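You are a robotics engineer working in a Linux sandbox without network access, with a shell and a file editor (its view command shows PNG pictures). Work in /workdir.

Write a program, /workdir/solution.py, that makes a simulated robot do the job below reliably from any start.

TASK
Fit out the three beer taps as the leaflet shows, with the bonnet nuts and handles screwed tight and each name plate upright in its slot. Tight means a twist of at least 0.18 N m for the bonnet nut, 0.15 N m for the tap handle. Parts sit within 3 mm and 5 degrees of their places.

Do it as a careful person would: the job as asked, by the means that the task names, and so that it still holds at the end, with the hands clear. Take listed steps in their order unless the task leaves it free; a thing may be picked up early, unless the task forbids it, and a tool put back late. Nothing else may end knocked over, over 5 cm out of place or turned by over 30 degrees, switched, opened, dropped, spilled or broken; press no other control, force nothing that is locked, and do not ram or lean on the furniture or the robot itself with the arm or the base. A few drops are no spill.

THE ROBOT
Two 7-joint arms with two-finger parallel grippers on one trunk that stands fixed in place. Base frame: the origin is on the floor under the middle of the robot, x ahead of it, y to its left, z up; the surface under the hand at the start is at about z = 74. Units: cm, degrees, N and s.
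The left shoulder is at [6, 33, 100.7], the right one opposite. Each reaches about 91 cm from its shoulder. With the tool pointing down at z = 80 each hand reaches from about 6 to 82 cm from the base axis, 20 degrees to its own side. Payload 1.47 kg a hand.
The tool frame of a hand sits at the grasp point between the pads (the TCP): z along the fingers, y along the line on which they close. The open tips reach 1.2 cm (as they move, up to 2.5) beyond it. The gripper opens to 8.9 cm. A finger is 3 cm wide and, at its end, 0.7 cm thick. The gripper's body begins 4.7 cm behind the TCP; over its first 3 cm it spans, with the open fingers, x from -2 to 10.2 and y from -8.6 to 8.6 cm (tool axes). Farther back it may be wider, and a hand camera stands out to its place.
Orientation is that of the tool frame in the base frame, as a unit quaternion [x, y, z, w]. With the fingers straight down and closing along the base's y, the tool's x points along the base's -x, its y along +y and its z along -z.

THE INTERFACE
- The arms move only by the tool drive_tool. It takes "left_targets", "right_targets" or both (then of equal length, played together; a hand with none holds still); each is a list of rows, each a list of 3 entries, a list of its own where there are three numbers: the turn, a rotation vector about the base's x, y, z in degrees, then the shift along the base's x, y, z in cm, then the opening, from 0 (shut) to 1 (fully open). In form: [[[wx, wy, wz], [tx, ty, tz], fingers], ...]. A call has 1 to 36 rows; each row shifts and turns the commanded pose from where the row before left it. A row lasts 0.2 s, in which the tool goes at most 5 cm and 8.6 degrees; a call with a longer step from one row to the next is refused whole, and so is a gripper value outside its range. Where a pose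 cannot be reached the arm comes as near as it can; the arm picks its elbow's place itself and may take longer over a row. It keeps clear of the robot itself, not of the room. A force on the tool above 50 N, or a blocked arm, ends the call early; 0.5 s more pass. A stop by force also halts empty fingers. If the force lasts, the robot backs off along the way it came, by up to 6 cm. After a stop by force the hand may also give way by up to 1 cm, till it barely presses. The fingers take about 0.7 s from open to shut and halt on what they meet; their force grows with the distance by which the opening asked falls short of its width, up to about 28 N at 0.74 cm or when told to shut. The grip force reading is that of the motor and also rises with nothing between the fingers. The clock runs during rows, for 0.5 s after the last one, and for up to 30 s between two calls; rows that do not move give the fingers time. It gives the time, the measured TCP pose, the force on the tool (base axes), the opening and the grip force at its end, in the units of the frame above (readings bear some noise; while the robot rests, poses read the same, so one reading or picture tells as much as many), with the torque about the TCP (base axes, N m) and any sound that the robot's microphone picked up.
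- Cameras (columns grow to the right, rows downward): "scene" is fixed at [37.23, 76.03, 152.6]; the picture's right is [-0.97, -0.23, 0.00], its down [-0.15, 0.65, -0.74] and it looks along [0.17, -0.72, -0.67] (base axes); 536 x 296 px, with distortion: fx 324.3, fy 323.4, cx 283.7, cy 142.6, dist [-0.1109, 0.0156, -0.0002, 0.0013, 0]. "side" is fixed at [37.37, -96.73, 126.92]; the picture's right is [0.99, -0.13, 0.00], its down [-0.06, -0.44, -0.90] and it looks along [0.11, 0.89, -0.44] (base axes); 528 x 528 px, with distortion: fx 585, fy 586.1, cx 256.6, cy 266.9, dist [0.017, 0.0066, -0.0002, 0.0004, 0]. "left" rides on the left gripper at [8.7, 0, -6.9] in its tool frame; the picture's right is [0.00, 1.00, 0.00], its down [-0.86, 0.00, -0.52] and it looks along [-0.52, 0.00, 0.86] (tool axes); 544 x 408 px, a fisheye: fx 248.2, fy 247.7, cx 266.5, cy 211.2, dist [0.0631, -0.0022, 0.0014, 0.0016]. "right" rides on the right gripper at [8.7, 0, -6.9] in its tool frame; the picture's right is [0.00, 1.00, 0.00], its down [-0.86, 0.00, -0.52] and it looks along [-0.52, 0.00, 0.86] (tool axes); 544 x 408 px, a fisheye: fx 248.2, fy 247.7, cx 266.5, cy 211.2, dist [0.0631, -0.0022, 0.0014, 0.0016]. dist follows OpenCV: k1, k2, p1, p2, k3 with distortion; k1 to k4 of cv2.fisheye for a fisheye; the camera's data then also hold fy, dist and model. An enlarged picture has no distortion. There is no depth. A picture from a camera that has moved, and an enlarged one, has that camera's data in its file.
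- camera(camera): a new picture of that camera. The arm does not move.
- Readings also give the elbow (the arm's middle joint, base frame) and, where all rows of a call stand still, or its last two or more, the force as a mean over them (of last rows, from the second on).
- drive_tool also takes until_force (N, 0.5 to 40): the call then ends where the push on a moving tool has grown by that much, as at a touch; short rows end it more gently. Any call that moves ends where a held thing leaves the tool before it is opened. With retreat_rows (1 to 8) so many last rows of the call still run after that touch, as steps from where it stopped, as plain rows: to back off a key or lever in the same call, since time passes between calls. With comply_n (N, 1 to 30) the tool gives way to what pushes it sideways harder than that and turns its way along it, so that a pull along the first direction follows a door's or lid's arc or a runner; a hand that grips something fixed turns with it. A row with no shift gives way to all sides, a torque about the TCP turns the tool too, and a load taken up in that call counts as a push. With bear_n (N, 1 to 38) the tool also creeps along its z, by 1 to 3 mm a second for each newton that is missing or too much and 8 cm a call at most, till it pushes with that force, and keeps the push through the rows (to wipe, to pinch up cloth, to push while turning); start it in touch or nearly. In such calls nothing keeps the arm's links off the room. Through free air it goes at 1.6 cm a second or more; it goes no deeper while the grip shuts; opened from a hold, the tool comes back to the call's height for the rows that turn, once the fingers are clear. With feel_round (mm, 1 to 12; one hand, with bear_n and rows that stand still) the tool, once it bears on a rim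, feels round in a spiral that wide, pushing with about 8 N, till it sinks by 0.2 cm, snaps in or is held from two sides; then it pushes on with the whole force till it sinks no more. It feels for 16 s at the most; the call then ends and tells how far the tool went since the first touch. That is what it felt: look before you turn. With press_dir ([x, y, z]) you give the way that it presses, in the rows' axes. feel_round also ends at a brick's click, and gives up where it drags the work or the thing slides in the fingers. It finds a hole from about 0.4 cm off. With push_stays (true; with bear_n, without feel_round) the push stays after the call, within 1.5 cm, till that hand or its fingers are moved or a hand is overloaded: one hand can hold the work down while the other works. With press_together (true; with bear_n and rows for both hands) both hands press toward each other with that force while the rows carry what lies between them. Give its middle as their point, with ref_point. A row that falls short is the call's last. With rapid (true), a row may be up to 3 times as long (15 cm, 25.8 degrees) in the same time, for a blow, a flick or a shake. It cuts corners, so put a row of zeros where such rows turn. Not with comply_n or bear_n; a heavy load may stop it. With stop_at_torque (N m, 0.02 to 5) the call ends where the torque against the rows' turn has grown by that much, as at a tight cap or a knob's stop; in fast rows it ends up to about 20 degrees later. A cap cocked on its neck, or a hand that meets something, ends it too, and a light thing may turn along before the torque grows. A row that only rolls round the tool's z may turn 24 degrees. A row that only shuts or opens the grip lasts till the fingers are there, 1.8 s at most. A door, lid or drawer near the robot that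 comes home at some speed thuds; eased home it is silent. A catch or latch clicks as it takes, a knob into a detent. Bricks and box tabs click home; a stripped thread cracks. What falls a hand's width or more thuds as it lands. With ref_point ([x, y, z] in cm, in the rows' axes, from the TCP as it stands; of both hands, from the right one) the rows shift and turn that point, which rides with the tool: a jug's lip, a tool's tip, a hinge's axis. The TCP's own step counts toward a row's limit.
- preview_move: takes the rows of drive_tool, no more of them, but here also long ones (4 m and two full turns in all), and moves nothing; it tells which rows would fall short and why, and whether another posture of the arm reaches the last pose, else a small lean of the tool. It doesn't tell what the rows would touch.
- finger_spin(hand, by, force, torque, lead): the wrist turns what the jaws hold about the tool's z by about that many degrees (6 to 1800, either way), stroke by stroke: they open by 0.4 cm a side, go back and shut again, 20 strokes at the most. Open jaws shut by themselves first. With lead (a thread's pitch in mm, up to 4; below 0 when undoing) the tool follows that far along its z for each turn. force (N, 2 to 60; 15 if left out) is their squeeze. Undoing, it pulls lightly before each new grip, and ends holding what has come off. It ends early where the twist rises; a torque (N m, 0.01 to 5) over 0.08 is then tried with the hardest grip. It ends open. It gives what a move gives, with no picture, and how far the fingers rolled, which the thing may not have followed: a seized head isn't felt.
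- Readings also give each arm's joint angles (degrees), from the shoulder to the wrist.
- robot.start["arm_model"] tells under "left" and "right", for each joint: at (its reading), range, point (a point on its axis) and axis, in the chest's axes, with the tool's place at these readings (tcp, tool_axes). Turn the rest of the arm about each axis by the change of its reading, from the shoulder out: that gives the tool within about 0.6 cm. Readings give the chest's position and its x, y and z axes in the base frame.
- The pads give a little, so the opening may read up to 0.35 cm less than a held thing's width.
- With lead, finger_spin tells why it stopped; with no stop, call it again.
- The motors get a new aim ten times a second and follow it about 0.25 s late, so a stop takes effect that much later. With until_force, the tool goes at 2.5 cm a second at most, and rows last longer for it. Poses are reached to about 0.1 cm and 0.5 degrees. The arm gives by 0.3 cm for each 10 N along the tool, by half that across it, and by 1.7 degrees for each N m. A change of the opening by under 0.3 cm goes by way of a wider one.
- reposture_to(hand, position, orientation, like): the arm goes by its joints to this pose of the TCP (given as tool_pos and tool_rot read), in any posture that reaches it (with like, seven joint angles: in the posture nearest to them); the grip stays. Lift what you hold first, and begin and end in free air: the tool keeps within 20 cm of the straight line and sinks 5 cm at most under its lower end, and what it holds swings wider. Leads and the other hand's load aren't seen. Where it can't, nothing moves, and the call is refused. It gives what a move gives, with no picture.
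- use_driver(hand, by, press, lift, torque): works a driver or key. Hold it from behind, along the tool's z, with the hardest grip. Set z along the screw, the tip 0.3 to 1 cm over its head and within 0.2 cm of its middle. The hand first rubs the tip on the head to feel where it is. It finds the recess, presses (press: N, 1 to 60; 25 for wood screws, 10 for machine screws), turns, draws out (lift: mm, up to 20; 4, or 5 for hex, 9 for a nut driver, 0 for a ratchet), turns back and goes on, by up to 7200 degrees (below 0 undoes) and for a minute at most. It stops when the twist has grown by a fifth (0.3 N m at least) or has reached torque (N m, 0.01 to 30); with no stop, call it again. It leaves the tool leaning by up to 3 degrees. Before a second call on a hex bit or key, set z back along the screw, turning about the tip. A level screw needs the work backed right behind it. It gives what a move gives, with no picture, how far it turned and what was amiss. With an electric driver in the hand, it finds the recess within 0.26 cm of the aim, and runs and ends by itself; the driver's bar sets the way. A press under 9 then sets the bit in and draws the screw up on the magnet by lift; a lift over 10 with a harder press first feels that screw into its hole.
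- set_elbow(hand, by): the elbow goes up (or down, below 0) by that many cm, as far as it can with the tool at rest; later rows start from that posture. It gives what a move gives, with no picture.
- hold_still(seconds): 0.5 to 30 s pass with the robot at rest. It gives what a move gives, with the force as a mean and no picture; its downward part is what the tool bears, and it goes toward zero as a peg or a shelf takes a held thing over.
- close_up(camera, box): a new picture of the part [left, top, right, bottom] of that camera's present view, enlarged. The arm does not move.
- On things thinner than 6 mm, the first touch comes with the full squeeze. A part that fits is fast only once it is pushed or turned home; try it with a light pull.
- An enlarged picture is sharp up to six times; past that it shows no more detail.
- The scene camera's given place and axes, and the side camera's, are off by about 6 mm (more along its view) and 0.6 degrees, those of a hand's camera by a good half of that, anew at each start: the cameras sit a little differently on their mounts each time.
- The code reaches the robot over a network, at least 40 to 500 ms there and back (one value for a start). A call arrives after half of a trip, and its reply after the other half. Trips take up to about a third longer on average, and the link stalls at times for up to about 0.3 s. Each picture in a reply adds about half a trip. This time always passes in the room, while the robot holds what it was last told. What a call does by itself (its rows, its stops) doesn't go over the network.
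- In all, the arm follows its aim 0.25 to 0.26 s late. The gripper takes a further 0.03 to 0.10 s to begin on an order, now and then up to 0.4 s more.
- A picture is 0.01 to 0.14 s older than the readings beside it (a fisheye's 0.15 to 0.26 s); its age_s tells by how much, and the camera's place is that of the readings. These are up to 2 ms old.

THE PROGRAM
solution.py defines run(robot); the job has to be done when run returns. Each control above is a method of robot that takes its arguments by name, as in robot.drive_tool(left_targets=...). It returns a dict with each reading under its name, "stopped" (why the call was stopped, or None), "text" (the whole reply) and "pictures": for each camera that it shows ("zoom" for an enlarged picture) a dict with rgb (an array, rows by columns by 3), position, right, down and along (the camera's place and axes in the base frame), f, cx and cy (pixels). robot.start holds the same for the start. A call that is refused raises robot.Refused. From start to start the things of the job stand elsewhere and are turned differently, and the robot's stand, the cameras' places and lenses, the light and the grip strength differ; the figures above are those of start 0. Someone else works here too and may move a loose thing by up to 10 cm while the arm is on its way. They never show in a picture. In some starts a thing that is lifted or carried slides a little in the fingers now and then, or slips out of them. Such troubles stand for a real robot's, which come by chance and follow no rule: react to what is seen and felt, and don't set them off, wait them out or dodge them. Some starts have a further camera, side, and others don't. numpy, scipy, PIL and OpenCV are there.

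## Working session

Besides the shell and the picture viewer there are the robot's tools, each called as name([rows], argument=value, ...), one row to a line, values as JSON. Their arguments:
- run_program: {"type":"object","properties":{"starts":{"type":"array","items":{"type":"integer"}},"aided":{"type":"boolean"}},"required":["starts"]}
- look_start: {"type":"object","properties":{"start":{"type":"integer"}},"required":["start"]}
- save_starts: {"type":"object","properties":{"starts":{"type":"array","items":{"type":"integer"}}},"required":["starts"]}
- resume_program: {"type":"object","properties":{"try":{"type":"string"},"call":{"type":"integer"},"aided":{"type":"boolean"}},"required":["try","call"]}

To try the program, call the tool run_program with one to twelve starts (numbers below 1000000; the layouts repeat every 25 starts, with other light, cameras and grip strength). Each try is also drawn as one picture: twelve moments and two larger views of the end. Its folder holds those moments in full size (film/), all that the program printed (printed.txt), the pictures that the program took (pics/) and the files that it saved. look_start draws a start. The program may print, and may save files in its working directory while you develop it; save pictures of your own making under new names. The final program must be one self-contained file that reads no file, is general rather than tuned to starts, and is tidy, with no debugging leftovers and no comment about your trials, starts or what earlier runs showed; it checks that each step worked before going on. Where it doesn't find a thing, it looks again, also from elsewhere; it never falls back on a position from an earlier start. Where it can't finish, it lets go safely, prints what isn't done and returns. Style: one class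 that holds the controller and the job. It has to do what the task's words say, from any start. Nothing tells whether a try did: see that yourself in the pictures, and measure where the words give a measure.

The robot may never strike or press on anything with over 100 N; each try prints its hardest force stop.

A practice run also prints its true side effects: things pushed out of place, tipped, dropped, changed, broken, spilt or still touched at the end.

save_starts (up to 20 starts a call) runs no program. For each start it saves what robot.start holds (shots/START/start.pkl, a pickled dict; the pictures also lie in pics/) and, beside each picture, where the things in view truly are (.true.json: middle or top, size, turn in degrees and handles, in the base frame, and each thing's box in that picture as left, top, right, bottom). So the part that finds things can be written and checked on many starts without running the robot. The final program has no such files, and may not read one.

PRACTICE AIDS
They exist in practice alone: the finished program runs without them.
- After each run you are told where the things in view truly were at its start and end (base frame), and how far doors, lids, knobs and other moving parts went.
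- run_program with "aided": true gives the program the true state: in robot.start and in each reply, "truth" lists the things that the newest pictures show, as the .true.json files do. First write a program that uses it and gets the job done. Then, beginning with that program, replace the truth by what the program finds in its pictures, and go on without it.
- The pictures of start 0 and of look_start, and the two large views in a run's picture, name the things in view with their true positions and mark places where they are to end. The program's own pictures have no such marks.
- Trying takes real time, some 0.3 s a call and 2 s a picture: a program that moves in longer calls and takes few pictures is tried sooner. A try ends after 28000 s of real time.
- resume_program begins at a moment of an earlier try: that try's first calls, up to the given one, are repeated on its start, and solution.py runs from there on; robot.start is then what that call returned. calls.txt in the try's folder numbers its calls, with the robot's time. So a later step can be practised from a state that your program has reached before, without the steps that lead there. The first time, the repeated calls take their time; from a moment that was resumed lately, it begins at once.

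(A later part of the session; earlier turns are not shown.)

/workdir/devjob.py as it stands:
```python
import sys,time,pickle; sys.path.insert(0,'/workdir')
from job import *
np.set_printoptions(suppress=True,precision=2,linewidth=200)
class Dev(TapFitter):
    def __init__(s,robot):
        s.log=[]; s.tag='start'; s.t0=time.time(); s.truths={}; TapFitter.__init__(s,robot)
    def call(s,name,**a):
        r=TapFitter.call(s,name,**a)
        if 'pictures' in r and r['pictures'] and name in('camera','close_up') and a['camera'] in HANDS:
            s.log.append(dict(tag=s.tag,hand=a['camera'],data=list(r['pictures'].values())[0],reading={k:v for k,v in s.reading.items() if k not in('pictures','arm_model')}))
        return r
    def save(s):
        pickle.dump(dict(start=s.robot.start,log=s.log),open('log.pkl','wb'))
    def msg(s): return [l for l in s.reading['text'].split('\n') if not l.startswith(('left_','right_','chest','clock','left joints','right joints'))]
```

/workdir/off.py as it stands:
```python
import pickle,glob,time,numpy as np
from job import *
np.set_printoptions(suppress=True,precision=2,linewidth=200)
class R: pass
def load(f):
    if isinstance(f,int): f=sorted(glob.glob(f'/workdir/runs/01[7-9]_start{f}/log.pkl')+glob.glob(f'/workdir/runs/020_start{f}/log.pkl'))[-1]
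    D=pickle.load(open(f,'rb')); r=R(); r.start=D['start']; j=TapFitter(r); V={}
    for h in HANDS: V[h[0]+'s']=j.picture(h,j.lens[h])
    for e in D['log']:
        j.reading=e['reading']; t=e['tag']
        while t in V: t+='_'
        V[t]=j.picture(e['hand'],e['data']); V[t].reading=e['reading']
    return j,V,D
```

```bash
cd /workdir && ls && wc -l job.py devjob.py off.py solution.py fit.py && cat job.py
```

```text
__pycache__
dev2.py
devjob.py
fit.py
g1.pkl
g2.pkl
geo1.py
geo2.py
job.py
lay.py
lay.txt
lib.py
mont.py
off.py
pics
rectg.py
runs
shots
solution.py
start0
t1.py
t2.py
t3.py
tri.py
truth.py
  453 job.py
   14 devjob.py
   13 off.py
   36 solution.py
   66 fit.py
  582 total
"""Fit out three beer taps: rail, name plates, ball washers, bonnet nuts, collars and handles.

Lengths are in cm, angles in degrees, and poses are 4 x 4 matrices in the base frame.
"""
from types import SimpleNamespace

import cv2
import numpy as np
from scipy.ndimage import gaussian_filter1d
from scipy.optimize import least_squares
from scipy.spatial.transform import Rotation

HANDS = ("left", "right")
SIDE = {"left": 1, "right": -1}
X, Y, Z = np.eye(3)
FULL_OPENING = 8.88
MOUNT = np.array([8.68, 0.0, -7.0])
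LENS_AXES = np.array([[0.0, 1.0, 0.0], [-0.856, 0.0, -0.517], [-0.517, 0.0, 0.856]])
REACH = 64.2

TABLE = 74.0
BLOCK = np.array([2.68, 16.9, 5.0])


class TapFitter:
    """The controller and the job."""

    class Setback(Exception):
        """A step did not work as planned."""

    def __init__(self, robot):
        self.robot = robot
        self.reading = robot.start
        self.shift = {hand: np.zeros(3) for hand in HANDS}
        self.mount_error = {hand: np.zeros(6) for hand in HANDS}
        self.aim = {hand: self.tool(hand) for hand in HANDS}
        self.opening = {hand: min(FULL_OPENING, self.reading[hand + "_opening"]) for hand in HANDS}
        self.lens = {hand: robot.start["pictures"][hand] for hand in HANDS}
        chest = self.pose(self.reading["chest position"], np.array(self.reading["chest axes"]).T)
        self.arm = {}
        for hand, model in robot.start["arm_model"].items():
            self.arm[hand] = SimpleNamespace(
                at=np.array(model["at"]), limits=np.array(model["range"]),
                points=self.carry(chest, np.array(model["point"])),
                axes=np.array(model["axis"]) @ chest[:3, :3].T,
                tool=chest @ self.pose(model["tcp"], np.array(model["tool_axes"]).T))
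        self.hand_clouds = {}
        self.load = {hand: None for hand in HANDS}
        self.fixtures = {"unknown": [self.box([55, 0, TABLE + 7], [35, 70, 7]), self.box([95, 0, TABLE + 13], [25, 70, 13])]}
        self.parts = []

    # ------------------------------------------------------------------ geometry

    @staticmethod
    def turn(vector):
        """The matrix of a rotation vector."""
        return cv2.Rodrigues(np.radians(np.asarray(vector, float)))[0]

    @staticmethod
    def turn_of(matrix):
        """The rotation vector of a matrix."""
        return np.degrees(cv2.Rodrigues(np.ascontiguousarray(matrix[:3, :3]))[0].ravel())

    @staticmethod
    def pose(position=(0, 0, 0), axes=np.eye(3)):
        matrix = np.eye(4)
        matrix[:3, :3], matrix[:3, 3] = axes, position
        return matrix

    @staticmethod
    def carry(pose, points):
        return np.asarray(points, float) @ pose[:3, :3].T + pose[:3, 3]

    @staticmethod
    def unit(vectors):
        return vectors / np.maximum(np.linalg.norm(vectors, axis=-1, keepdims=True), 1e-9)

    def shifted(self, pose, by):
        return self.pose(pose[:3, 3] + by, pose[:3, :3])

    def downward(self, yaw, pitch=0.0, roll=0.0):
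        """Tool axes with the fingers down; a positive pitch raises the camera's side."""
        return self.turn(Z * yaw) @ self.turn(X * roll) @ self.turn(Y * (180 - pitch))

    def swing(self, start, end):
        """The least rotation vector that takes one direction to another."""
        axis = np.cross(start, end)
        return self.unit(axis) * np.degrees(np.arctan2(np.linalg.norm(axis), start @ end))

    # ------------------------------------------------------------------ the arms

    def forward(self, hand, angles):
        """The tool's pose, and each joint's point and axis, at these joint angles."""
        arm = self.arm[hand]
        axes, points = np.empty((7, 3)), np.empty((7, 3))
        rotation, offset = np.eye(3), np.zeros(3)
        for i, change in enumerate(angles - arm.at):
            axes[i], points[i] = rotation @ arm.axes[i], rotation @ arm.points[i] + offset
            step = self.turn(axes[i] * change)
            rotation, offset = step @ rotation, step @ (offset - points[i]) + points[i]
        return self.pose(offset, rotation) @ arm.tool, points, axes

    def solve(self, hand, pose, angles, rounds=6, elbow_pull=0.0):
        """Joint angles near the given ones for a pose, or None where the arm does not get there."""
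        angles = np.array(angles, float)
        for _ in range(rounds):
            tool, points, axes = self.forward(hand, angles)
            error = np.r_[(pose[:3, 3] - tool[:3, 3]) / 20, np.radians(self.turn_of(pose @ np.linalg.inv(tool)))]
            if np.abs(error).max() < 0.004:
                return angles if np.linalg.norm(points[5] - points[1]) < REACH else None
            jacobian = np.vstack([np.cross(axes, tool[:3, 3] - points).T / 20, axes.T])
            inverse = jacobian.T @ np.linalg.inv(jacobian @ jacobian.T + 0.002 * np.eye(6))
            upright = np.zeros(7)
            upright[2] = -elbow_pull * np.radians(angles[2])
            step = np.degrees(inverse @ (error - jacobian @ upright) + upright)
            angles += step * min(1.0, 25 / np.abs(step).max())
        return None

    def within_limits(self, hand, angles, margin=6.0):
        limits = self.arm[hand].limits
        return angles is not None and bool(np.all((angles > limits[:, 0] + margin) & (angles < limits[:, 1] - margin)))

    def posture(self, hand, pose, margin=10.0):
        """Joint angles for a pose with the elbow up, or None where it is out of reach."""
        arm = self.arm[hand]
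        out = pose[:3, 3] - 25 * pose[:3, 2] - arm.points[1]
        if not 24 < np.linalg.norm(out) < REACH + 8:
            return None
        angles = np.array([np.degrees(np.arctan2(out[1], out[0])) * arm.axes[0, 2], 0, 0, 95, 0, 70, 0])
        tool, _, axes = self.forward(hand, angles)
        swung = self.turn(self.swing(tool[:3, 2], pose[:3, 2])) @ tool[:3, :3]
        angles[6] = self.turn_of(swung.T @ pose[:3, :3])[2] * np.sign(axes[6] @ tool[:3, 2])
        angles = self.solve(hand, pose, angles, rounds=14, elbow_pull=0.1)
        if angles is not None:
            angles[6] = (angles[6] + 180) % 360 - 180
        return angles if self.within_limits(hand, angles, margin) else None

    def line(self, start, end, extra_twist=0, step=4.5, turn=8.0):
        """Poses along a straight move, one for each row; extra_twist takes the wrist the other way round."""
        swing = self.swing(start[:3, 2], end[:3, 2])
        twist = self.turn_of((self.turn(swing) @ start[:3, :3]).T @ end[:3, :3])[2]
        twist -= 360 * extra_twist * np.sign(twist)
        shift = end[:3, 3] - start[:3, 3]
        rows = int(max(1, np.ceil(np.linalg.norm(shift) / step), np.ceil(np.hypot(np.linalg.norm(swing), twist) / turn)))
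        return [self.pose(start[:3, 3] + t * shift, self.turn(t * swing) @ start[:3, :3] @ self.turn(Z * t * twist))
                for t in np.arange(1, rows + 1) / rows]

    def trace(self, hand, poses, angles):
        """The joint angles at the end of a path, or None where the arm cannot follow it."""
        for pose in poses:
            angles = self.solve(hand, pose, angles)
            if not self.within_limits(hand, angles, margin=1.0):
                return None
        return angles

    # ------------------------------------------------------------------ moving

    def tool(self, hand):
        return self.pose(np.array(self.reading[hand + "_tool_pos"]) + self.shift[hand],
                         Rotation.from_quat(self.reading[hand + "_tool_rot"]).as_matrix())

    def joints(self, hand):
        return np.array(self.reading[hand + "_joint angles"], float)

    def call(self, name, **arguments):
        reply = getattr(self.robot, name)(**arguments)
        if "left_tool_pos" in reply:
            self.reading = reply
        return reply

    def follow(self, hand, poses, opening=None, **options):
        """Drive through the poses, one row each. Returns why the arm stopped, or None."""
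        if opening is not None:
            self.opening[hand] = opening
        for first in range(0, len(poses), 36):
            rows = []
            for pose in poses[first:first + 36]:
                last, self.aim[hand] = self.aim[hand], pose
                rows.append([self.turn_of(pose[:3, :3] @ last[:3, :3].T).tolist(),
                             (pose[:3, 3] - last[:3, 3]).tolist(), float(self.opening[hand] / FULL_OPENING)])
            stopped = self.call("drive_tool", **{hand + "_targets": rows}, **options)["stopped"]
            if stopped or "bear_n" in options:
                self.aim[hand] = self.tool(hand)
            if stopped:
                return stopped
        return None

    # ------------------------------------------------------------------ cameras

    def picture(self, hand, data):
        """A picture with its camera tied to the tool's reading."""
        view = SimpleNamespace(
            hand=hand, rgb=data.get("rgb"), given_axes=np.array([data["right"], data["down"], data["along"]], float),
            focal=np.array([data["f"], data.get("fy", data["f"])]), centre=np.array([data["cx"], data["cy"]]),
            fisheye=data["dist"] if data.get("model") == "fisheye" else None,
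            read_tool=self.shifted(self.tool(hand), -self.shift[hand]), opening=self.reading[hand + "_opening"])
        return self.mounted(view)

    def mounted(self, view, error=None, shift=None):
        """Set a view's place and axes from the calibration of its camera."""
        error = self.mount_error[view.hand] if error is None else error
        view.tool = self.shifted(view.read_tool, self.shift[view.hand] if shift is None else shift)
        view.eye = self.carry(view.tool, MOUNT + error[:3])
        view.axes = view.given_axes @ self.turn(view.tool[:3, :3] @ error[3:]).T
        return view

    def snapshot(self, hand):
        return self.picture(hand, self.call("camera", camera=hand)["pictures"][hand])

    def close_up(self, hand, point, radius):
        """An enlarged picture of the given radius round a point."""
        right, down, along = LENS_AXES @ self.tool(hand)[:3, :3].T
        view = self.picture(hand, dict(self.lens[hand], right=right, down=down, along=along))
        size = np.array(view.rgb.shape[1::-1])
        half = int(np.clip(view.focal[0] * radius / np.linalg.norm(point - view.eye), 45, size.min() // 2))
        middle = np.clip(self.project(view, point), half, size - half).astype(int)
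        box = [*(middle - half).tolist(), *(middle + half).tolist()]
        return self.picture(hand, self.call("close_up", camera=hand, box=box)["pictures"]["zoom"])

    @staticmethod
    def project(view, points):
        local = (np.asarray(points, float) - view.eye) @ view.axes.T
        if view.fisheye is None:
            scale = 1 / np.maximum(local[..., 2], 1e-3)
        else:
            radius = np.maximum(np.hypot(local[..., 0], local[..., 1]), 1e-9)
            angle = np.minimum(np.arctan2(radius, local[..., 2]), 1.6)
            scale = angle * np.polyval([*view.fisheye[::-1], 1], angle ** 2) / radius
        return local[..., :2] * scale[..., None] * view.focal + view.centre

    def viewpoints(self, eye, target):
        """Tool poses that put the camera at eye, with the target in the part of the picture that no finger hides."""
        sight = self.turn(Y * 10) @ LENS_AXES[2]
        wanted = self.unit(np.asarray(target, float) - eye)
        base = self.turn(self.swing(sight, wanted))
        poses = [self.turn(wanted * roll) @ base for roll in range(0, 360, 20)]
        return [self.pose(eye - axes @ MOUNT, axes) for axes in poses]

    # ------------------------------------------------------------------ shapes

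    def box(self, centre, half, axes=np.eye(3)):
        return SimpleNamespace(pose=self.pose(centre, axes), half=np.array(half, float), round=False)

    def rod(self, start, end, radius):
        start, end = np.array(start, float), np.array(end, float)
        length = np.linalg.norm(end - start)
        along = (end - start) / length
        axes = self.turn(self.swing(Z, along * np.copysign(1, along[2])))
        return SimpleNamespace(pose=self.pose((start + end) / 2, axes), half=np.array([radius, radius, length / 2]),
                               round=True)

    def placed(self, pose, shapes):
        return [SimpleNamespace(pose=pose @ shape.pose, half=shape.half, round=shape.round) for shape in shapes]

    def skin(self, shape, spacing):
        """Points on the surface of a shape."""
        steps = [np.linspace(-1, 1, int(np.ceil(2 * half / spacing)) + 1) for half in shape.half]
        grid = np.stack(np.meshgrid(*steps), -1).reshape(-1, 3)
        grid = grid[np.abs(grid).max(1) > 0.999]
        if shape.round:
            grid[:, :2] = self.unit(grid[:, :2]) * np.abs(grid[:, :2]).max(1, keepdims=True)
        return self.carry(shape.pose, grid * shape.half)

    @staticmethod
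    def tip(opening):
        """How far the fingertips reach beyond the TCP."""
        return np.sqrt(5.5 ** 2 - (opening / 2 - 0.9) ** 2) - 2.95

    def hand_shapes(self, opening):
        """The gripper as boxes in its tool frame; the two pads come first."""
        tip, gap = self.tip(opening), opening / 2
        outer = np.array([gap + 2.6, tip - 6.14])
        base = np.array([3.5, -9.09])
        along = self.unit(outer - base)
        elbow = base + 4.5 * along + 2.0 * np.array([along[1], -along[0]])
        shapes = [self.box([0, side * (gap + 0.35), tip - 2.1], [1.55, 0.35, 2.1]) for side in (1, -1)]
        for side in (1, -1):
            shapes.append(self.box([0, side * (gap + 1.0), tip - 2.5], [0.85, 0.3, 1.6]))
            for start, end, width in ((np.array([gap + 1.15, tip - 4.5]), outer, 1.3), (outer, elbow, 0.65),
                                      (elbow, base, 0.65)):
                middle, span = (start + end) / 2, end - start
                shapes.append(self.box([0, side * middle[0], middle[1]], [width, 0.6, np.linalg.norm(span) / 2 + 0.45],
                                       self.turn(X * -side * np.degrees(np.arctan2(*span)))))
        return shapes + [
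            self.box([0, 0, -6.3], [2.6, 5.2, 1.7]), self.box([0, 0, -9.75], [3.2, 5.1, 1.75]),
            self.box([0, 0, -13.25], [3.75, 4.7, 1.75]), self.box([-4.5, 0, -10.2], [1.4, 2.5, 2.0]),
            self.box([6.05, 0, -10.8], [2.9, 0.55, 0.55], self.turn(Y * -33)),
            self.box([9.3, 0, -8.3], [1.25, 1.25, 1.25], self.turn(Y * -31)),
            self.rod([0, 0, -15], [0, 0, -29], 4.6)]

    def hand_mask(self, view):
        """The pixels of a view that show the scene and not the hand itself."""
        mask = np.ones(view.rgb.shape[:2], np.uint8)
        for shape in self.hand_shapes(view.opening)[:11]:
            pixels = self.project(view, self.carry(view.tool, self.skin(shape, 1.0)))
            cv2.fillConvexPoly(mask, cv2.convexHull(np.clip(pixels, -5000, 5000).astype(np.int32)), 0)
        if view.fisheye is not None:
            columns, rows = np.meshgrid(*map(np.arange, mask.shape[::-1]))
            mask[np.hypot(columns - view.centre[0], rows - view.centre[1]) > 1.12 * view.focal[0]] = 0
        grow = 2 * int(view.focal[0] * 0.035) + 1
        return cv2.erode(mask, np.ones((grow, grow), np.uint8))

    # ------------------------------------------------------------------ maps of the table

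    @staticmethod
    def grid(low, high, height, cell):
        xs, ys = (np.arange(low[i], high[i], cell) for i in range(2))
        return np.stack([*np.meshgrid(xs, ys, indexing="ij"), np.full((len(xs), len(ys)), height)], -1)

    def sample(self, view, image, points):
        pixels = self.project(view, points).astype(np.float32)
        return cv2.remap(image, pixels[..., 0], pixels[..., 1], cv2.INTER_LINEAR, borderValue=0)

    def develop(self, view):
        """Give a wide view its mask and its colours as logarithms against the table top."""
        view.mask = self.hand_mask(view)
        colours = np.log(cv2.GaussianBlur(view.rgb.astype(np.float32), (0, 0), 0.6) + 8)
        points = self.grid((38, -45), (80, 45), TABLE, 1.0)
        table = self.sample(view, colours, points)[self.sample(view, view.mask, points) > 0]
        view.colours = colours - np.median(table, axis=0)
        return view

    def spot_block(self, views):
        """The rough middle of the tap block, the one long dark bar on the table, and how well it stands out."""
        points = self.grid((35, -50), (95, 50), TABLE + 10, 0.5)
        total, weight = 0, 0
        for view in views:
            seen = self.sample(view, view.mask, points).astype(np.float32)
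            colours = self.sample(view, view.colours, points)
            total = total + seen * np.clip(-colours[..., 1] / 0.4, 0, 1) * np.clip((colours[..., 2] - colours[..., 1] + 0.05) / 0.1, 0, 1)
            weight = weight + seen
        dark, seen = total / np.maximum(weight, 1e-3), np.minimum(weight, 1)
        sums = [[cv2.boxFilter(image, -1, size, normalize=False) for image in (dark, seen)] for size in ((67, 11), (83, 31))]
        inside = sums[0][0] / (sums[0][1] + 100)
        around = (sums[1][0] - sums[0][0]) / (sums[1][1] - sums[0][1] + 1)
        score = inside - around
        best = np.unravel_index(score.argmax(), score.shape)
        return points[best][:2], score[best]

    # ------------------------------------------------------------------ routes

    def obstacles(self, without=()):
        shapes = [shape for group in self.fixtures.values() for shape in group]
        for part in self.parts:
            if part.pose is not None and not any(part is other for other in [*without, *self.load.values()]):
                shapes += self.placed(part.pose, self.part_shapes(part.kind))
        return shapes

    @staticmethod
    def distances(points, shapes, far=3.0):
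        """How far each point is from the nearest shape, up to far; below zero inside one."""
        nearest = np.full(len(points), far)
        if not shapes:
            return nearest
        spans = np.array([np.abs(shape.pose[:3, :3]) @ shape.half + far for shape in shapes])
        middles = np.array([shape.pose[:3, 3] for shape in shapes])
        low = np.flatnonzero(points[:, 2] < (middles + spans)[:, 2].max())
        if len(low) == 0:
            return nearest
        x, y, z = np.ascontiguousarray(points[low].T)
        bounds = np.array([[x.min(), y.min(), z.min()], [x.max(), y.max(), z.max()]])
        for i in np.flatnonzero(((middles + spans > bounds[0]) & (middles - spans < bounds[1])).all(1)):
            shape, middle, span = shapes[i], middles[i], spans[i]
            near = low[(np.abs(y - middle[1]) < span[1]) & (np.abs(x - middle[0]) < span[0]) & (z < middle[2] + span[2])]
            local = np.abs((points[near] - middle) @ shape.pose[:3, :3])
            if shape.round:
                local[:, 0], local[:, 1] = np.hypot(local[:, 0], local[:, 1]), -far
            local -= shape.half
            gap = np.linalg.norm(np.maximum(local, 0), axis=1) + np.minimum(local.max(1), 0)
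            nearest[near] = np.minimum(nearest[near], gap)
        return nearest

    def hand_cloud(self, opening):
        key = round(float(opening), 1)
        if key not in self.hand_clouds:
            shapes = self.hand_shapes(key)
            spacings = [0.6] * 2 + [0.8] * 8 + [1.2] * 6 + [2.5]
            self.hand_clouds[key] = np.vstack([self.skin(*pair) for pair in zip(shapes, spacings)])
        return self.hand_clouds[key]

    def moving_cloud(self, hand):
        """Points on the hand and on what it holds, in the tool frame."""
        part = self.load[hand]
        if part is None:
            return self.hand_cloud(self.opening[hand])
        return np.vstack([self.hand_cloud(self.reading[hand + "_opening"]), self.part_cloud(part.kind, part.in_hand)])

    def clearances(self, cloud, poses, shapes):
        """The least gap between the cloud and the shapes at each pose."""
        poses = np.array(poses)
        points = cloud @ poses[:, :3, :3].transpose(0, 2, 1) + poses[:, None, :3, 3]
        return self.distances(points.reshape(-1, 3), shapes).reshape(len(poses), -1).min(1)

    def routes(self, start, goal):
        """Lists of corners between two poses, the shorter ones first."""
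        yield [goal]
        ends = np.array([start[:3, 3], goal[:3, 3]])
        for height in np.arange(ends[:, 2].max(), 116, 3.0):
            yield [self.pose([*ends[0, :2], height], start[:3, :3]), self.pose([*ends[1, :2], height], goal[:3, :3]), goal]
        for near in (52, 44, 36):
            for rise in (0, 4, 8, 14, 22):
                tops = [self.shifted(end, Z * rise * (end[2, 3] < 96)) for end in (start, goal)]
                height = max(top[2, 3] for top in tops)
                pulled = [self.pose([min(near, top[0, 3]), top[1, 3], height], top[:3, :3]) for top in tops]
                yield [tops[0], *pulled, tops[1], goal]

    def plan_route(self, hand, goal):
        """The rows of a route to the goal that the arm can follow and that keeps clear of everything, or None."""
        start, cloud = self.aim[hand], self.moving_cloud(hand)
        shapes = self.obstacles() + [self.box([50, 0, TABLE - 5], [80, 90, 5])]
        end_gaps = self.clearances(cloud, [start, goal], shapes)
        for corners in self.routes(start, goal):
            for extra_twist in (0, 1):
                legs = [(a, b, extra_twist * (np.abs(a - b)[:3, :3].max() > 1e-6))
                        for a, b in zip([start] + corners, corners) if np.abs(a - b).max() > 1e-6]
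                rows = [pose for a, b, twist in legs for pose in self.line(a, b, twist) + [b]][:-1]
                if not rows:
                    return [goal]
                if self.trace(hand, rows, self.joints(hand)) is None:
                    continue
                fine = np.array([pose for leg in legs for pose in self.line(*leg, step=1.5)])
                wanted = np.min([np.full(len(fine), 1.8)] + [
                    gap - 0.15 + 0.25 * np.linalg.norm(fine[:, :3, 3] - end[:3, 3], axis=1)
                    for gap, end in zip(end_gaps, (start, goal))], axis=0)
                if np.all(self.clearances(cloud, fine, shapes) >= wanted):
                    return rows
        return None

    def arrived(self, hand, goal):
        error = np.linalg.inv(goal) @ self.tool(hand)
        return np.linalg.norm(error[:3, 3]) < 0.6 and np.linalg.norm(self.turn_of(error)) < 2.5

    def travel(self, hand, goal, opening=None):
        if opening is not None:
            self.opening[hand] = opening
        rows = self.plan_route(hand, goal)
        if rows is None:
            raise self.Setback("no free way for the %s arm" % hand)
        stopped = self.follow(hand, rows + [goal] * 3)
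        if stopped or not self.arrived(hand, goal):
            self.aim[hand] = self.tool(hand)
            raise self.Setback("the %s arm did not arrive" % hand)

    def view_from(self, hand, eye, target, yaw=None):
        """Bring the camera to eye, looking at the target; yaw is the turn of the hand to prefer."""
        liked = self.aim[hand][:3, :3] if yaw is None else self.downward(yaw)
        poses = sorted(self.viewpoints(np.array(eye, float), target), key=lambda pose: -np.sum(pose[:3, :3] * liked))
        gaps = self.clearances(self.hand_cloud(self.opening[hand]), poses, self.obstacles())
        for pose, gap in zip(poses, gaps):
            if gap > 1.5 and self.posture(hand, pose, margin=15) is not None and self.plan_route(hand, pose):
                self.travel(hand, pose)
                return True
        return False
```

```bash
cd /workdir && cat solution.py devjob.py off.py truth.py; ls runs; for s in 0 8; do d=$(ls -d runs/018*/* | head -20); done; ls runs/018* | head -30
```

```text
import sys; sys.path.insert(0,'/workdir')
from devjob import *
def run(robot):
    j=Dev(robot); T=time.strftime('%H:%M:%S')
    pl=[t['centre'] for t in robot.start['truth'] if t['name']=='name plate']; B=np.array([*(np.array(min(pl)[:2])+[7.75,27]),0])
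    def view(h,tag,eye,tg,yaw,zoom=None):
        j.tag=tag; q0=j.joints(h)
        try: ok=j.view_from(h,eye,tg,yaw)
        except j.Setback as e: ok=str(e)
        e=j.tool(h)[:3,3]-j.aim[h][:3,3]
        if ok is not True: print(tag,ok,j.msg())
        j.snapshot(h) if zoom is None else j.close_up(h,np.array(tg,float),zoom)
        print(tag,ok,j.reading['clock'],j.joints(h),e,j.tool(h)[:3,3]-j.aim[h][:3,3],file=log,flush=True)
    log=open('joints.txt','w')
    view('right','r0',[38,-42,113],[42,-42,74],None)
    view('left','l1',[38,10,113],[44,10,74],None)
    view('left','l3',[74,12,115],[70,12,74],150)
    j.tag='leaf'; j.close_up('left',B+[17,20,80],17)
    view('left','l2',[72,42,115],[70,42,74],180)
    j.fixtures={'a':[j.box(B+[-10,0,80],[18,70,6]),j.box(B+[28,30,87],[16,40,14])]}
    view('left','lc',B+[2,4,110],B+[-2,5,84],180,15)
    view('left','lb',B+[-10,24,104],B+[-3,8,84],-90,15)
    view('left','la',B+[-24,6,100],B+[-5,3,81],20,16)
    view('left','l0',[38,42,113],[42,42,74],90)
    view('right','r2',[74,-42,115],[72,-42,74],180)
    view('right','r3',[76,-14,115],[72,-14,74],210)
    view('right','rc',B+[2,-4,110],B+[-2,-5,84],180,15)
    view('right','rb',B+[-10,-24,104],B+[-3,-8,84],90,15)
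    view('right','ra',B+[-24,-6,100],B+[-5,-3,81],-20,16)
    view('right','r1',[38,-12,113],[44,-12,74],-60)
    a=j.shifted(j.aim['right'],[8,-25,0]); j.follow('right',j.line(j.aim['right'],a))
    for i in range(5): print(j.reading['clock'],j.tool('right')[:3,3]-a[:3,3],file=log); j.call('hold_still',seconds=.5)
    t=j.reading['clock']; a=j.pose([50,-10,106],j.downward(170))
    r=j.call('reposture_to',hand='right',position=a[:3,3].tolist(),orientation=Rotation.from_matrix(a[:3,:3]).as_quat().tolist(),like=j.posture('right',a).tolist())
    print('repost',r['clock']-t,j.joints('right'),j.tool('right')[:3,3]-a[:3,3],j.msg(),file=log)
    print(T,time.strftime('%H:%M:%S'),j.reading['clock']); j.save()
import sys,time,pickle; sys.path.insert(0,'/workdir')
from job import *
np.set_printoptions(suppress=True,precision=2,linewidth=200)
class Dev(TapFitter):
    def __init__(s,robot):
        s.log=[]; s.tag='start'; s.t0=time.time(); s.truths={}; TapFitter.__init__(s,robot)
    def call(s,name,**a):
        r=TapFitter.call(s,name,**a)
        if 'pictures' in r and r['pictures'] and name in('camera','close_up') and a['camera'] in HANDS:
            s.log.append(dict(tag=s.tag,hand=a['camera'],data=list(r['pictures'].values())[0],reading={k:v for k,v in s.reading.items() if k not in('pictures','arm_model')}))
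        return r
    def save(s):
        pickle.dump(dict(start=s.robot.start,log=s.log),open('log.pkl','wb'))
    def msg(s): return [l for l in s.reading['text'].split('\n') if not l.startswith(('left_','right_','chest','clock','left joints','right joints'))]
import pickle,glob,time,numpy as np
from job import *
np.set_printoptions(suppress=True,precision=2,linewidth=200)
class R: pass
def load(f):
    if isinstance(f,int): f=sorted(glob.glob(f'/workdir/runs/01[7-9]_start{f}/log.pkl')+glob.glob(f'/workdir/runs/020_start{f}/log.pkl'))[-1]
    D=pickle.load(open(f,'rb')); r=R(); r.start=D['start']; j=TapFitter(r); V={}
    for h in HANDS: V[h[0]+'s']=j.picture(h,j.lens[h])
    for e in D['log']:
        j.reading=e['reading']; t=e['tag']
        while t in V: t+='_'
        V[t]=j.picture(e['hand'],e['data']); V[t].reading=e['reading']
    return j,V,D
import json,glob,numpy as np
def truth(s):
    out=[]
    for f in glob.glob(f'/workdir/shots/{s}/pics/*.true.json'):
        j=json.load(open(f)); j=j if isinstance(j,list) else j.get('things',j)
        for t in j:
            if not any(o['name']==t['name'] and np.allclose(o['centre'],t['centre'],atol=.3) for o in out): out.append(t)
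    return out
if __name__=='__main__':
    import cv2
    im=np.full((900,1500,3),255,np.uint8); k=11
    col={'ball washer':(0,120,255),'lever collar':(0,0,0),'bonnet nut':(150,150,150),'tap handle':(200,0,0),'slotted oak rail':(0,200,200),'leaflet':(0,160,0),'name plate':(255,0,255)}
    P=lambda x,y:(int(700-y*k),int(400-x*k))
    cv2.rectangle(im,P(2.7,17),P(-2.7,-17),(30,30,100),2)
    for y in(-10,0,10): cv2.rectangle(im,P(-2.7,y+1.2),P(-11,y-1.2),(30,30,100),1)
    for s in range(25):
        T=truth(s); g=min((t['centre'] for t in T if t['name']=='name plate'),key=lambda c:c[0]); b=np.array(g[:2])+[8,27]
        print(s,b,[ (np.round(np.array(t['centre'][:2])-b,1).tolist(),t['centre'][2],t['yaw'],t.get('size')) for t in T if t['name']=='leaflet'],len(T))
        for t in T:
            c=np.array(t['centre'][:2])-b; cv2.circle(im,P(*c),7,col.get(t['name'],(0,0,255)),-1); cv2.putText(im,str(s),P(c[0],c[1]-.7),0,.35,(0,0,0))
    cv2.imwrite('pics/m.png',im)
002_start1
004_start1
005_start0
006_start0
007_start0
008_start0
009_start0
010_start0
011_start0
012_start0
013_start0
014_start0
015_start0
016_start0
017_start0
017_start10
017_start17
017_start5
018_start0
018_start1
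018_start10
018_start11
018_start2
018_start3
018_start4
018_start5
018_start6
018_start7
018_start8
018_start9
runs/018_start0:
calls.txt
film
film.png
joints.txt
log.pkl
pics
printed.txt
solution.py

runs/018_start1:
calls.txt
film
film.png
joints.txt
log.pkl
pics
printed.txt
solution.py

runs/018_start10:
calls.txt
film
film.png
joints.txt
log.pkl
pics
printed.txt
solution.py
```

```bash
cd /workdir && cat runs/018_start0/joints.txt; echo; cat runs/018_start8/joints.txt; cat runs/018_start8/printed.txt; cat fit.py
```

```text
r0 True 10.9 [ 12.7  -6.5 -16.7 110.7 -10.   89.3 158.1] [ 0.2   0.11 -0.13] [ 0.2   0.11 -0.13]
l1 True 13.3 [  48.1    4.4  -21.4   98.1    6.9   88.8 -154.3] [ 0.07 -0.02 -0.07] [ 0.07 -0.02 -0.07]
l3 True 19.2 [ 44.1  25.8 -37.9  77.6  21.5  66.9 -14.6] [0.04 0.06 0.11] [0.04 0.06 0.11]
l2 True 22.8 [ 34.6  16.4 -51.3  93.7  20.   59.2 -21.3] [-0.01  0.16  0.24] [-0.01  0.16  0.24]
lc True 26.4 [ 61.7  19.3 -39.9  92.8   9.3  60.8  12.4] [-0.01  0.11  0.09] [-0.01  0.11  0.09]
lb True 30.7 [ 64.8  -2.8 -47.4 121.   12.6  40.5 100.1] [0.11 0.05 0.09] [0.11 0.05 0.09]
la True 40.1 [ 105.6  -15.3  -73.1  129.6  -33.9   33.  -119.4] [ 0.06  0.05 -0.01] [ 0.06  0.05 -0.01]
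l0 True 44.1 [  52.3  -49.7  -63.   120.3  -22.1   85.9 -100.1] [-0.02  0.05 -0.06] [-0.02  0.05 -0.06]
r2 True 50.0 [  6.3  16.  -17.9  89.    9.3  58.1 -13.7] [ 0.14  0.21 -0.16] [ 0.14  0.21 -0.16]
r3 True 52.9 [18.8 25.6 -6.6 72.9  7.2 66.3 -8.4] [ 0.12  0.23 -0.04] [ 0.12  0.23 -0.04]
rc True 55.5 [35.  18.3 -5.9 89.4 -3.9 61.5 22.9] [ 0.15  0.15 -0.14] [ 0.15  0.15 -0.14]
rb True 59.9 [ 32.4  -0.6 -13.1 119.9  14.7  40.  100.9] [ 0.08  0.21 -0.14] [ 0.08  0.21 -0.14]
ra True 69.3 [  39.6   -2.2   -7.   128.8   -9.2   28.3 -134.9] [ 0.1   0.17 -0.17] [ 0.1   0.17 -0.17]
r1 True 72.7 [  31.4  -19.3  -14.8  126.6   14.2   69.3 -108.9] [ 0.05  0.23 -0.12] [ 0.05  0.23 -0.12]
75.0 [ 0.04  0.19 -0.11]
76.2 [ 0.02  0.21 -0.19]
77.5 [ 0.03  0.21 -0.19]
78.7 [ 0.03  0.21 -0.19]
79.9 [ 0.03  0.21 -0.19]
repost 4.3999999999999915 [26.1  3.4  1.6 97.7 -0.1 79.  37.5] [-0.07  0.05  0.  ] []

r0 True 10.7 [ 18.8  -7.2 -22.4 110.6 -10.4  89.8 158.3] [-0.01  0.15  0.1 ] [-0.01  0.15  0.1 ]
l1 True 12.4 [  81.7    7.9  -58.5   97.4   11.7   90.  -158.4] [0.2  0.06 0.12] [0.2  0.06 0.12]
l3 True 18.1 [ 62.8  40.9 -73.7  76.3  48.   76.4 -26.9] [-0.04  0.06  0.05] [-0.04  0.06  0.05]
l2 True 21.0 [ 51.4  36.1 -83.   91.2  46.7  69.8 -36.1] [0.19 0.27 0.1 ] [0.19 0.27 0.1 ]
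lc True 23.8 [ 100.5   44.1 -101.7  110.5   46.6   71.4  -20.9] [ 0.1  -0.02  0.09] [ 0.1  -0.02  0.09]
lb True 27.8 [  99.4   50.4 -116.1  127.9   67.8   78.9   52.4] [0.15 0.17 0.22] [0.15 0.17 0.22]
la True 31.6 [ 115.8   76.4 -118.   141.2   80.2   80.5  154.4] [-0.11  0.18  0.08] [-0.11  0.18  0.08]
l0 True 40.9 [ 113.2   16.1 -151.8  119.9   24.5   87.2 -145.5] [ 0.07 -0.06  0.14] [ 0.07 -0.06  0.14]
r2 True 46.6 [ 10.7  16.3 -23.4  88.7  11.3  58.7 -15.2] [0.07 0.11 0.09] [0.07 0.11 0.09]
r3 the right arm did not arrive 49.2 [ 22.1  26.2 -11.7  71.4   9.6  67.6  -9.8] [0. 0. 0.] [0. 0. 0.]
rc the right arm did not arrive 52.0 [ 49.7  22.1 -10.7  84.8  -3.2  63.6  32.6] [0. 0. 0.] [0. 0. 0.]
rb True 56.0 [ 50.6  -1.9 -17.9 121.5   6.1  37.4 119.7] [-0.2  -0.    0.15] [-0.2  -0.    0.15]
ra True 65.0 [  52.8    1.6   -7.3  123.1  -17.    32.4 -116.3] [-0.21 -0.01  0.1 ] [-0.21 -0.01  0.1 ]
r1 True 68.0 [  39.3  -21.6  -21.6  127.3   11.2   69.4 -106.1] [-0.52 -0.09  0.19] [-0.52 -0.09  0.19]
70.8 [-0.66  0.3   0.31]
71.9 [-0.66  0.29  0.32]
73.0 [-0.66  0.29  0.32]
74.1 [-0.66  0.3   0.32]
75.2 [-0.66  0.29  0.32]
repost 5.0 [29.2  3.4 -1.7 97.6  0.2 79.  37.2] [ 0.02  0.01 -0.01] []
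r3 the right arm did not arrive []
rc the right arm did not arrive []
20:01:09 20:03:05 81.3
from lib import *
from scipy.optimize import least_squares
from scipy.ndimage import map_coordinates, gaussian_filter1d
def corrected(p,c):
    q=dict(p); R=camR(p); q['position']=np.array(p['position'])+np.asarray(c[:3])@R
    R2=Rot.from_rotvec(np.radians(c[3:6])).as_matrix().T@R
    q['right'],q['down'],q['along']=R2; return q
def circle(c,r,n=40):
    a=np.arange(n)*2*np.pi/n; o=np.stack([np.cos(a),np.sin(a),0*a],1)
    return np.asarray(c)+r*o,np.stack([-o[:,1],o[:,0],0*a],1)
def seg(a,b,n):
    a,b=np.array(a,float),np.array(b,float); t=(np.arange(n)+.5)/n
    return a+t[:,None]*(b-a),np.tile((b-a)/np.linalg.norm(b-a),(n,1))
def rect(c,hx,hy,nx,ny):
    q=[np.array(c)+[sx*hx,sy*hy,0] for sx,sy in((1,-1),(1,1),(-1,1),(-1,-1))]
    s=[seg(q[i],q[(i+1)%4],ny if i%2==0 else nx) for i in range(4)]
    return np.vstack([a for a,b in s]),np.vstack([b for a,b in s])
def place(cur,x,y,yaw):
    R=Rot.from_euler('z',yaw,degrees=True); return R.apply(cur[0])+[x,y,0],R.apply(cur[1])
def edges(p,P,T,reach,sign=0):
    uv=project(p,P); t=project(p,P+.01*T)-uv; t/=np.linalg.norm(t,axis=1,keepdims=True)+1e-12
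    n=np.stack([-t[:,1],t[:,0]],1)   # outward for ccw curves seen from above
    s=np.arange(-reach-2,reach+2.01,.5)
    im=p['rgb'].astype(np.float32)
    g=(uv[:,None,None]+s[None,:,None,None]*n[:,None,None]+np.array([-1.5,0,1.5])[None,None,:,None]*t[:,None,None]).astype(np.float32)
    prof=cv2.remap(im,g[...,0].reshape(len(P),-1),g[...,1].reshape(len(P),-1),cv2.INTER_CUBIC).reshape(len(P),len(s),3,3).mean(2)
    d=gaussian_filter1d(prof,1.5,axis=1,order=1)*2
    m=np.linalg.norm(d,axis=2)/np.sqrt(3) if sign==0 else np.maximum(sign*d.mean(2),0)
    m2=m*np.exp(-.5*(s/reach)**2); m2[:,:4]=0; m2[:,-4:]=0
    pk=(m>=np.roll(m,1,1))&(m>=np.roll(m,-1,1)); i=np.clip(np.argmax(m2*pk,1),1,len(s)-2); k=np.arange(len(P))
    a,b,c=m[k,i-1],m[k,i],m[k,i+1]; off=s[i]+.25*(a-c)/np.minimum(a-2*b+c,-1e-6)
    H,W=im.shape[:2]; ok=(uv[:,0]>reach)&(uv[:,0]<W-reach)&(uv[:,1]>reach)&(uv[:,1]<H-reach)&(b>1.2)&(np.abs(off)<=reach)&((P-p['position'])@p['along']>0)
    return uv+off[:,None]*n,n,ok*np.minimum(b/6,1)
def run_fit(g,free,views,model,reaches,prior={}):
    names=list(free)
    for reach in reaches:
        obs=[]
        for vn,p in views.items():
            q=corrected(p,[g[f'c{i}'] for i in range(6)])
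            obs.append({k:edges(q,P,T,max(2,reach*p['f']/1000),sg) for k,(P,T,sg) in model(g,vn,q).items()})
        def res(x,split=False):
            h=dict(g); h.update(zip(names,x)); out={}
            for (vn,p),o in zip(views.items(),obs):
                q=corrected(p,[h[f'c{i}'] for i in range(6)])
                for k,(P,T,sg) in model(h,vn,q).items():
                    uv,n,w=o[k]; out[vn,k]=(np.nan_to_num(((project(q,P)-uv)*n).sum(1))*w,w)
            if split: return out
            return np.concatenate([v[0] for v in out.values()]+[[(h[k]-m)/s*.1 for k,(m,s) in prior.items()]])
        r=least_squares(res,[g[k] for k in names],loss='cauchy',f_scale=max(.5,reach/10),max_nfev=12)
        g.update(zip(names,r.x))
    return g,res(r.x,True)
def draw(g,p,vn,model,k=1):
    q=corrected(p,[g[f'c{i}'] for i in range(6)]); im=cv2.resize(p['rgb'][...,::-1],None,fx=k,fy=k,interpolation=cv2.INTER_CUBIC)
    for P,T,sg in model(g,vn,q).values():
        for u in project(q,P):
            if np.abs(u).max()<5000: cv2.circle(im,tuple(int(v) for v in ((u+.5)*k-.5)*16),12,(0,255,0),-1,cv2.LINE_AA,4)
    return im
def sil(c,r,z0,z1,eye,n=8):
    v=np.array([c[0]-eye[0],c[1]-eye[1]]); d=np.linalg.norm(v); a=np.arctan2(v[1],v[0]); b=np.arccos(-min(r/d,.99))
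    out=[]
    for s in(1,-1):
        x,y=c[0]+r*np.cos(a+s*b),c[1]+r*np.sin(a+s*b); out.append(seg([x,y,z1 if s>0 else z0],[x,y,z0 if s>0 else z1],n))
    return np.vstack([o[0] for o in out]),np.vstack([o[1] for o in out])
def arc(c,r,eye,side,n=14,span=75):
    a=np.arctan2(c[1]-eye[1],c[0]-eye[0])+(0 if side>0 else np.pi)+np.radians(np.linspace(-span,span,n)); o=np.stack([np.cos(a),np.sin(a),0*a],1)
    return np.asarray(c)+r*o,np.stack([-o[:,1],o[:,0],0*a],1)
```

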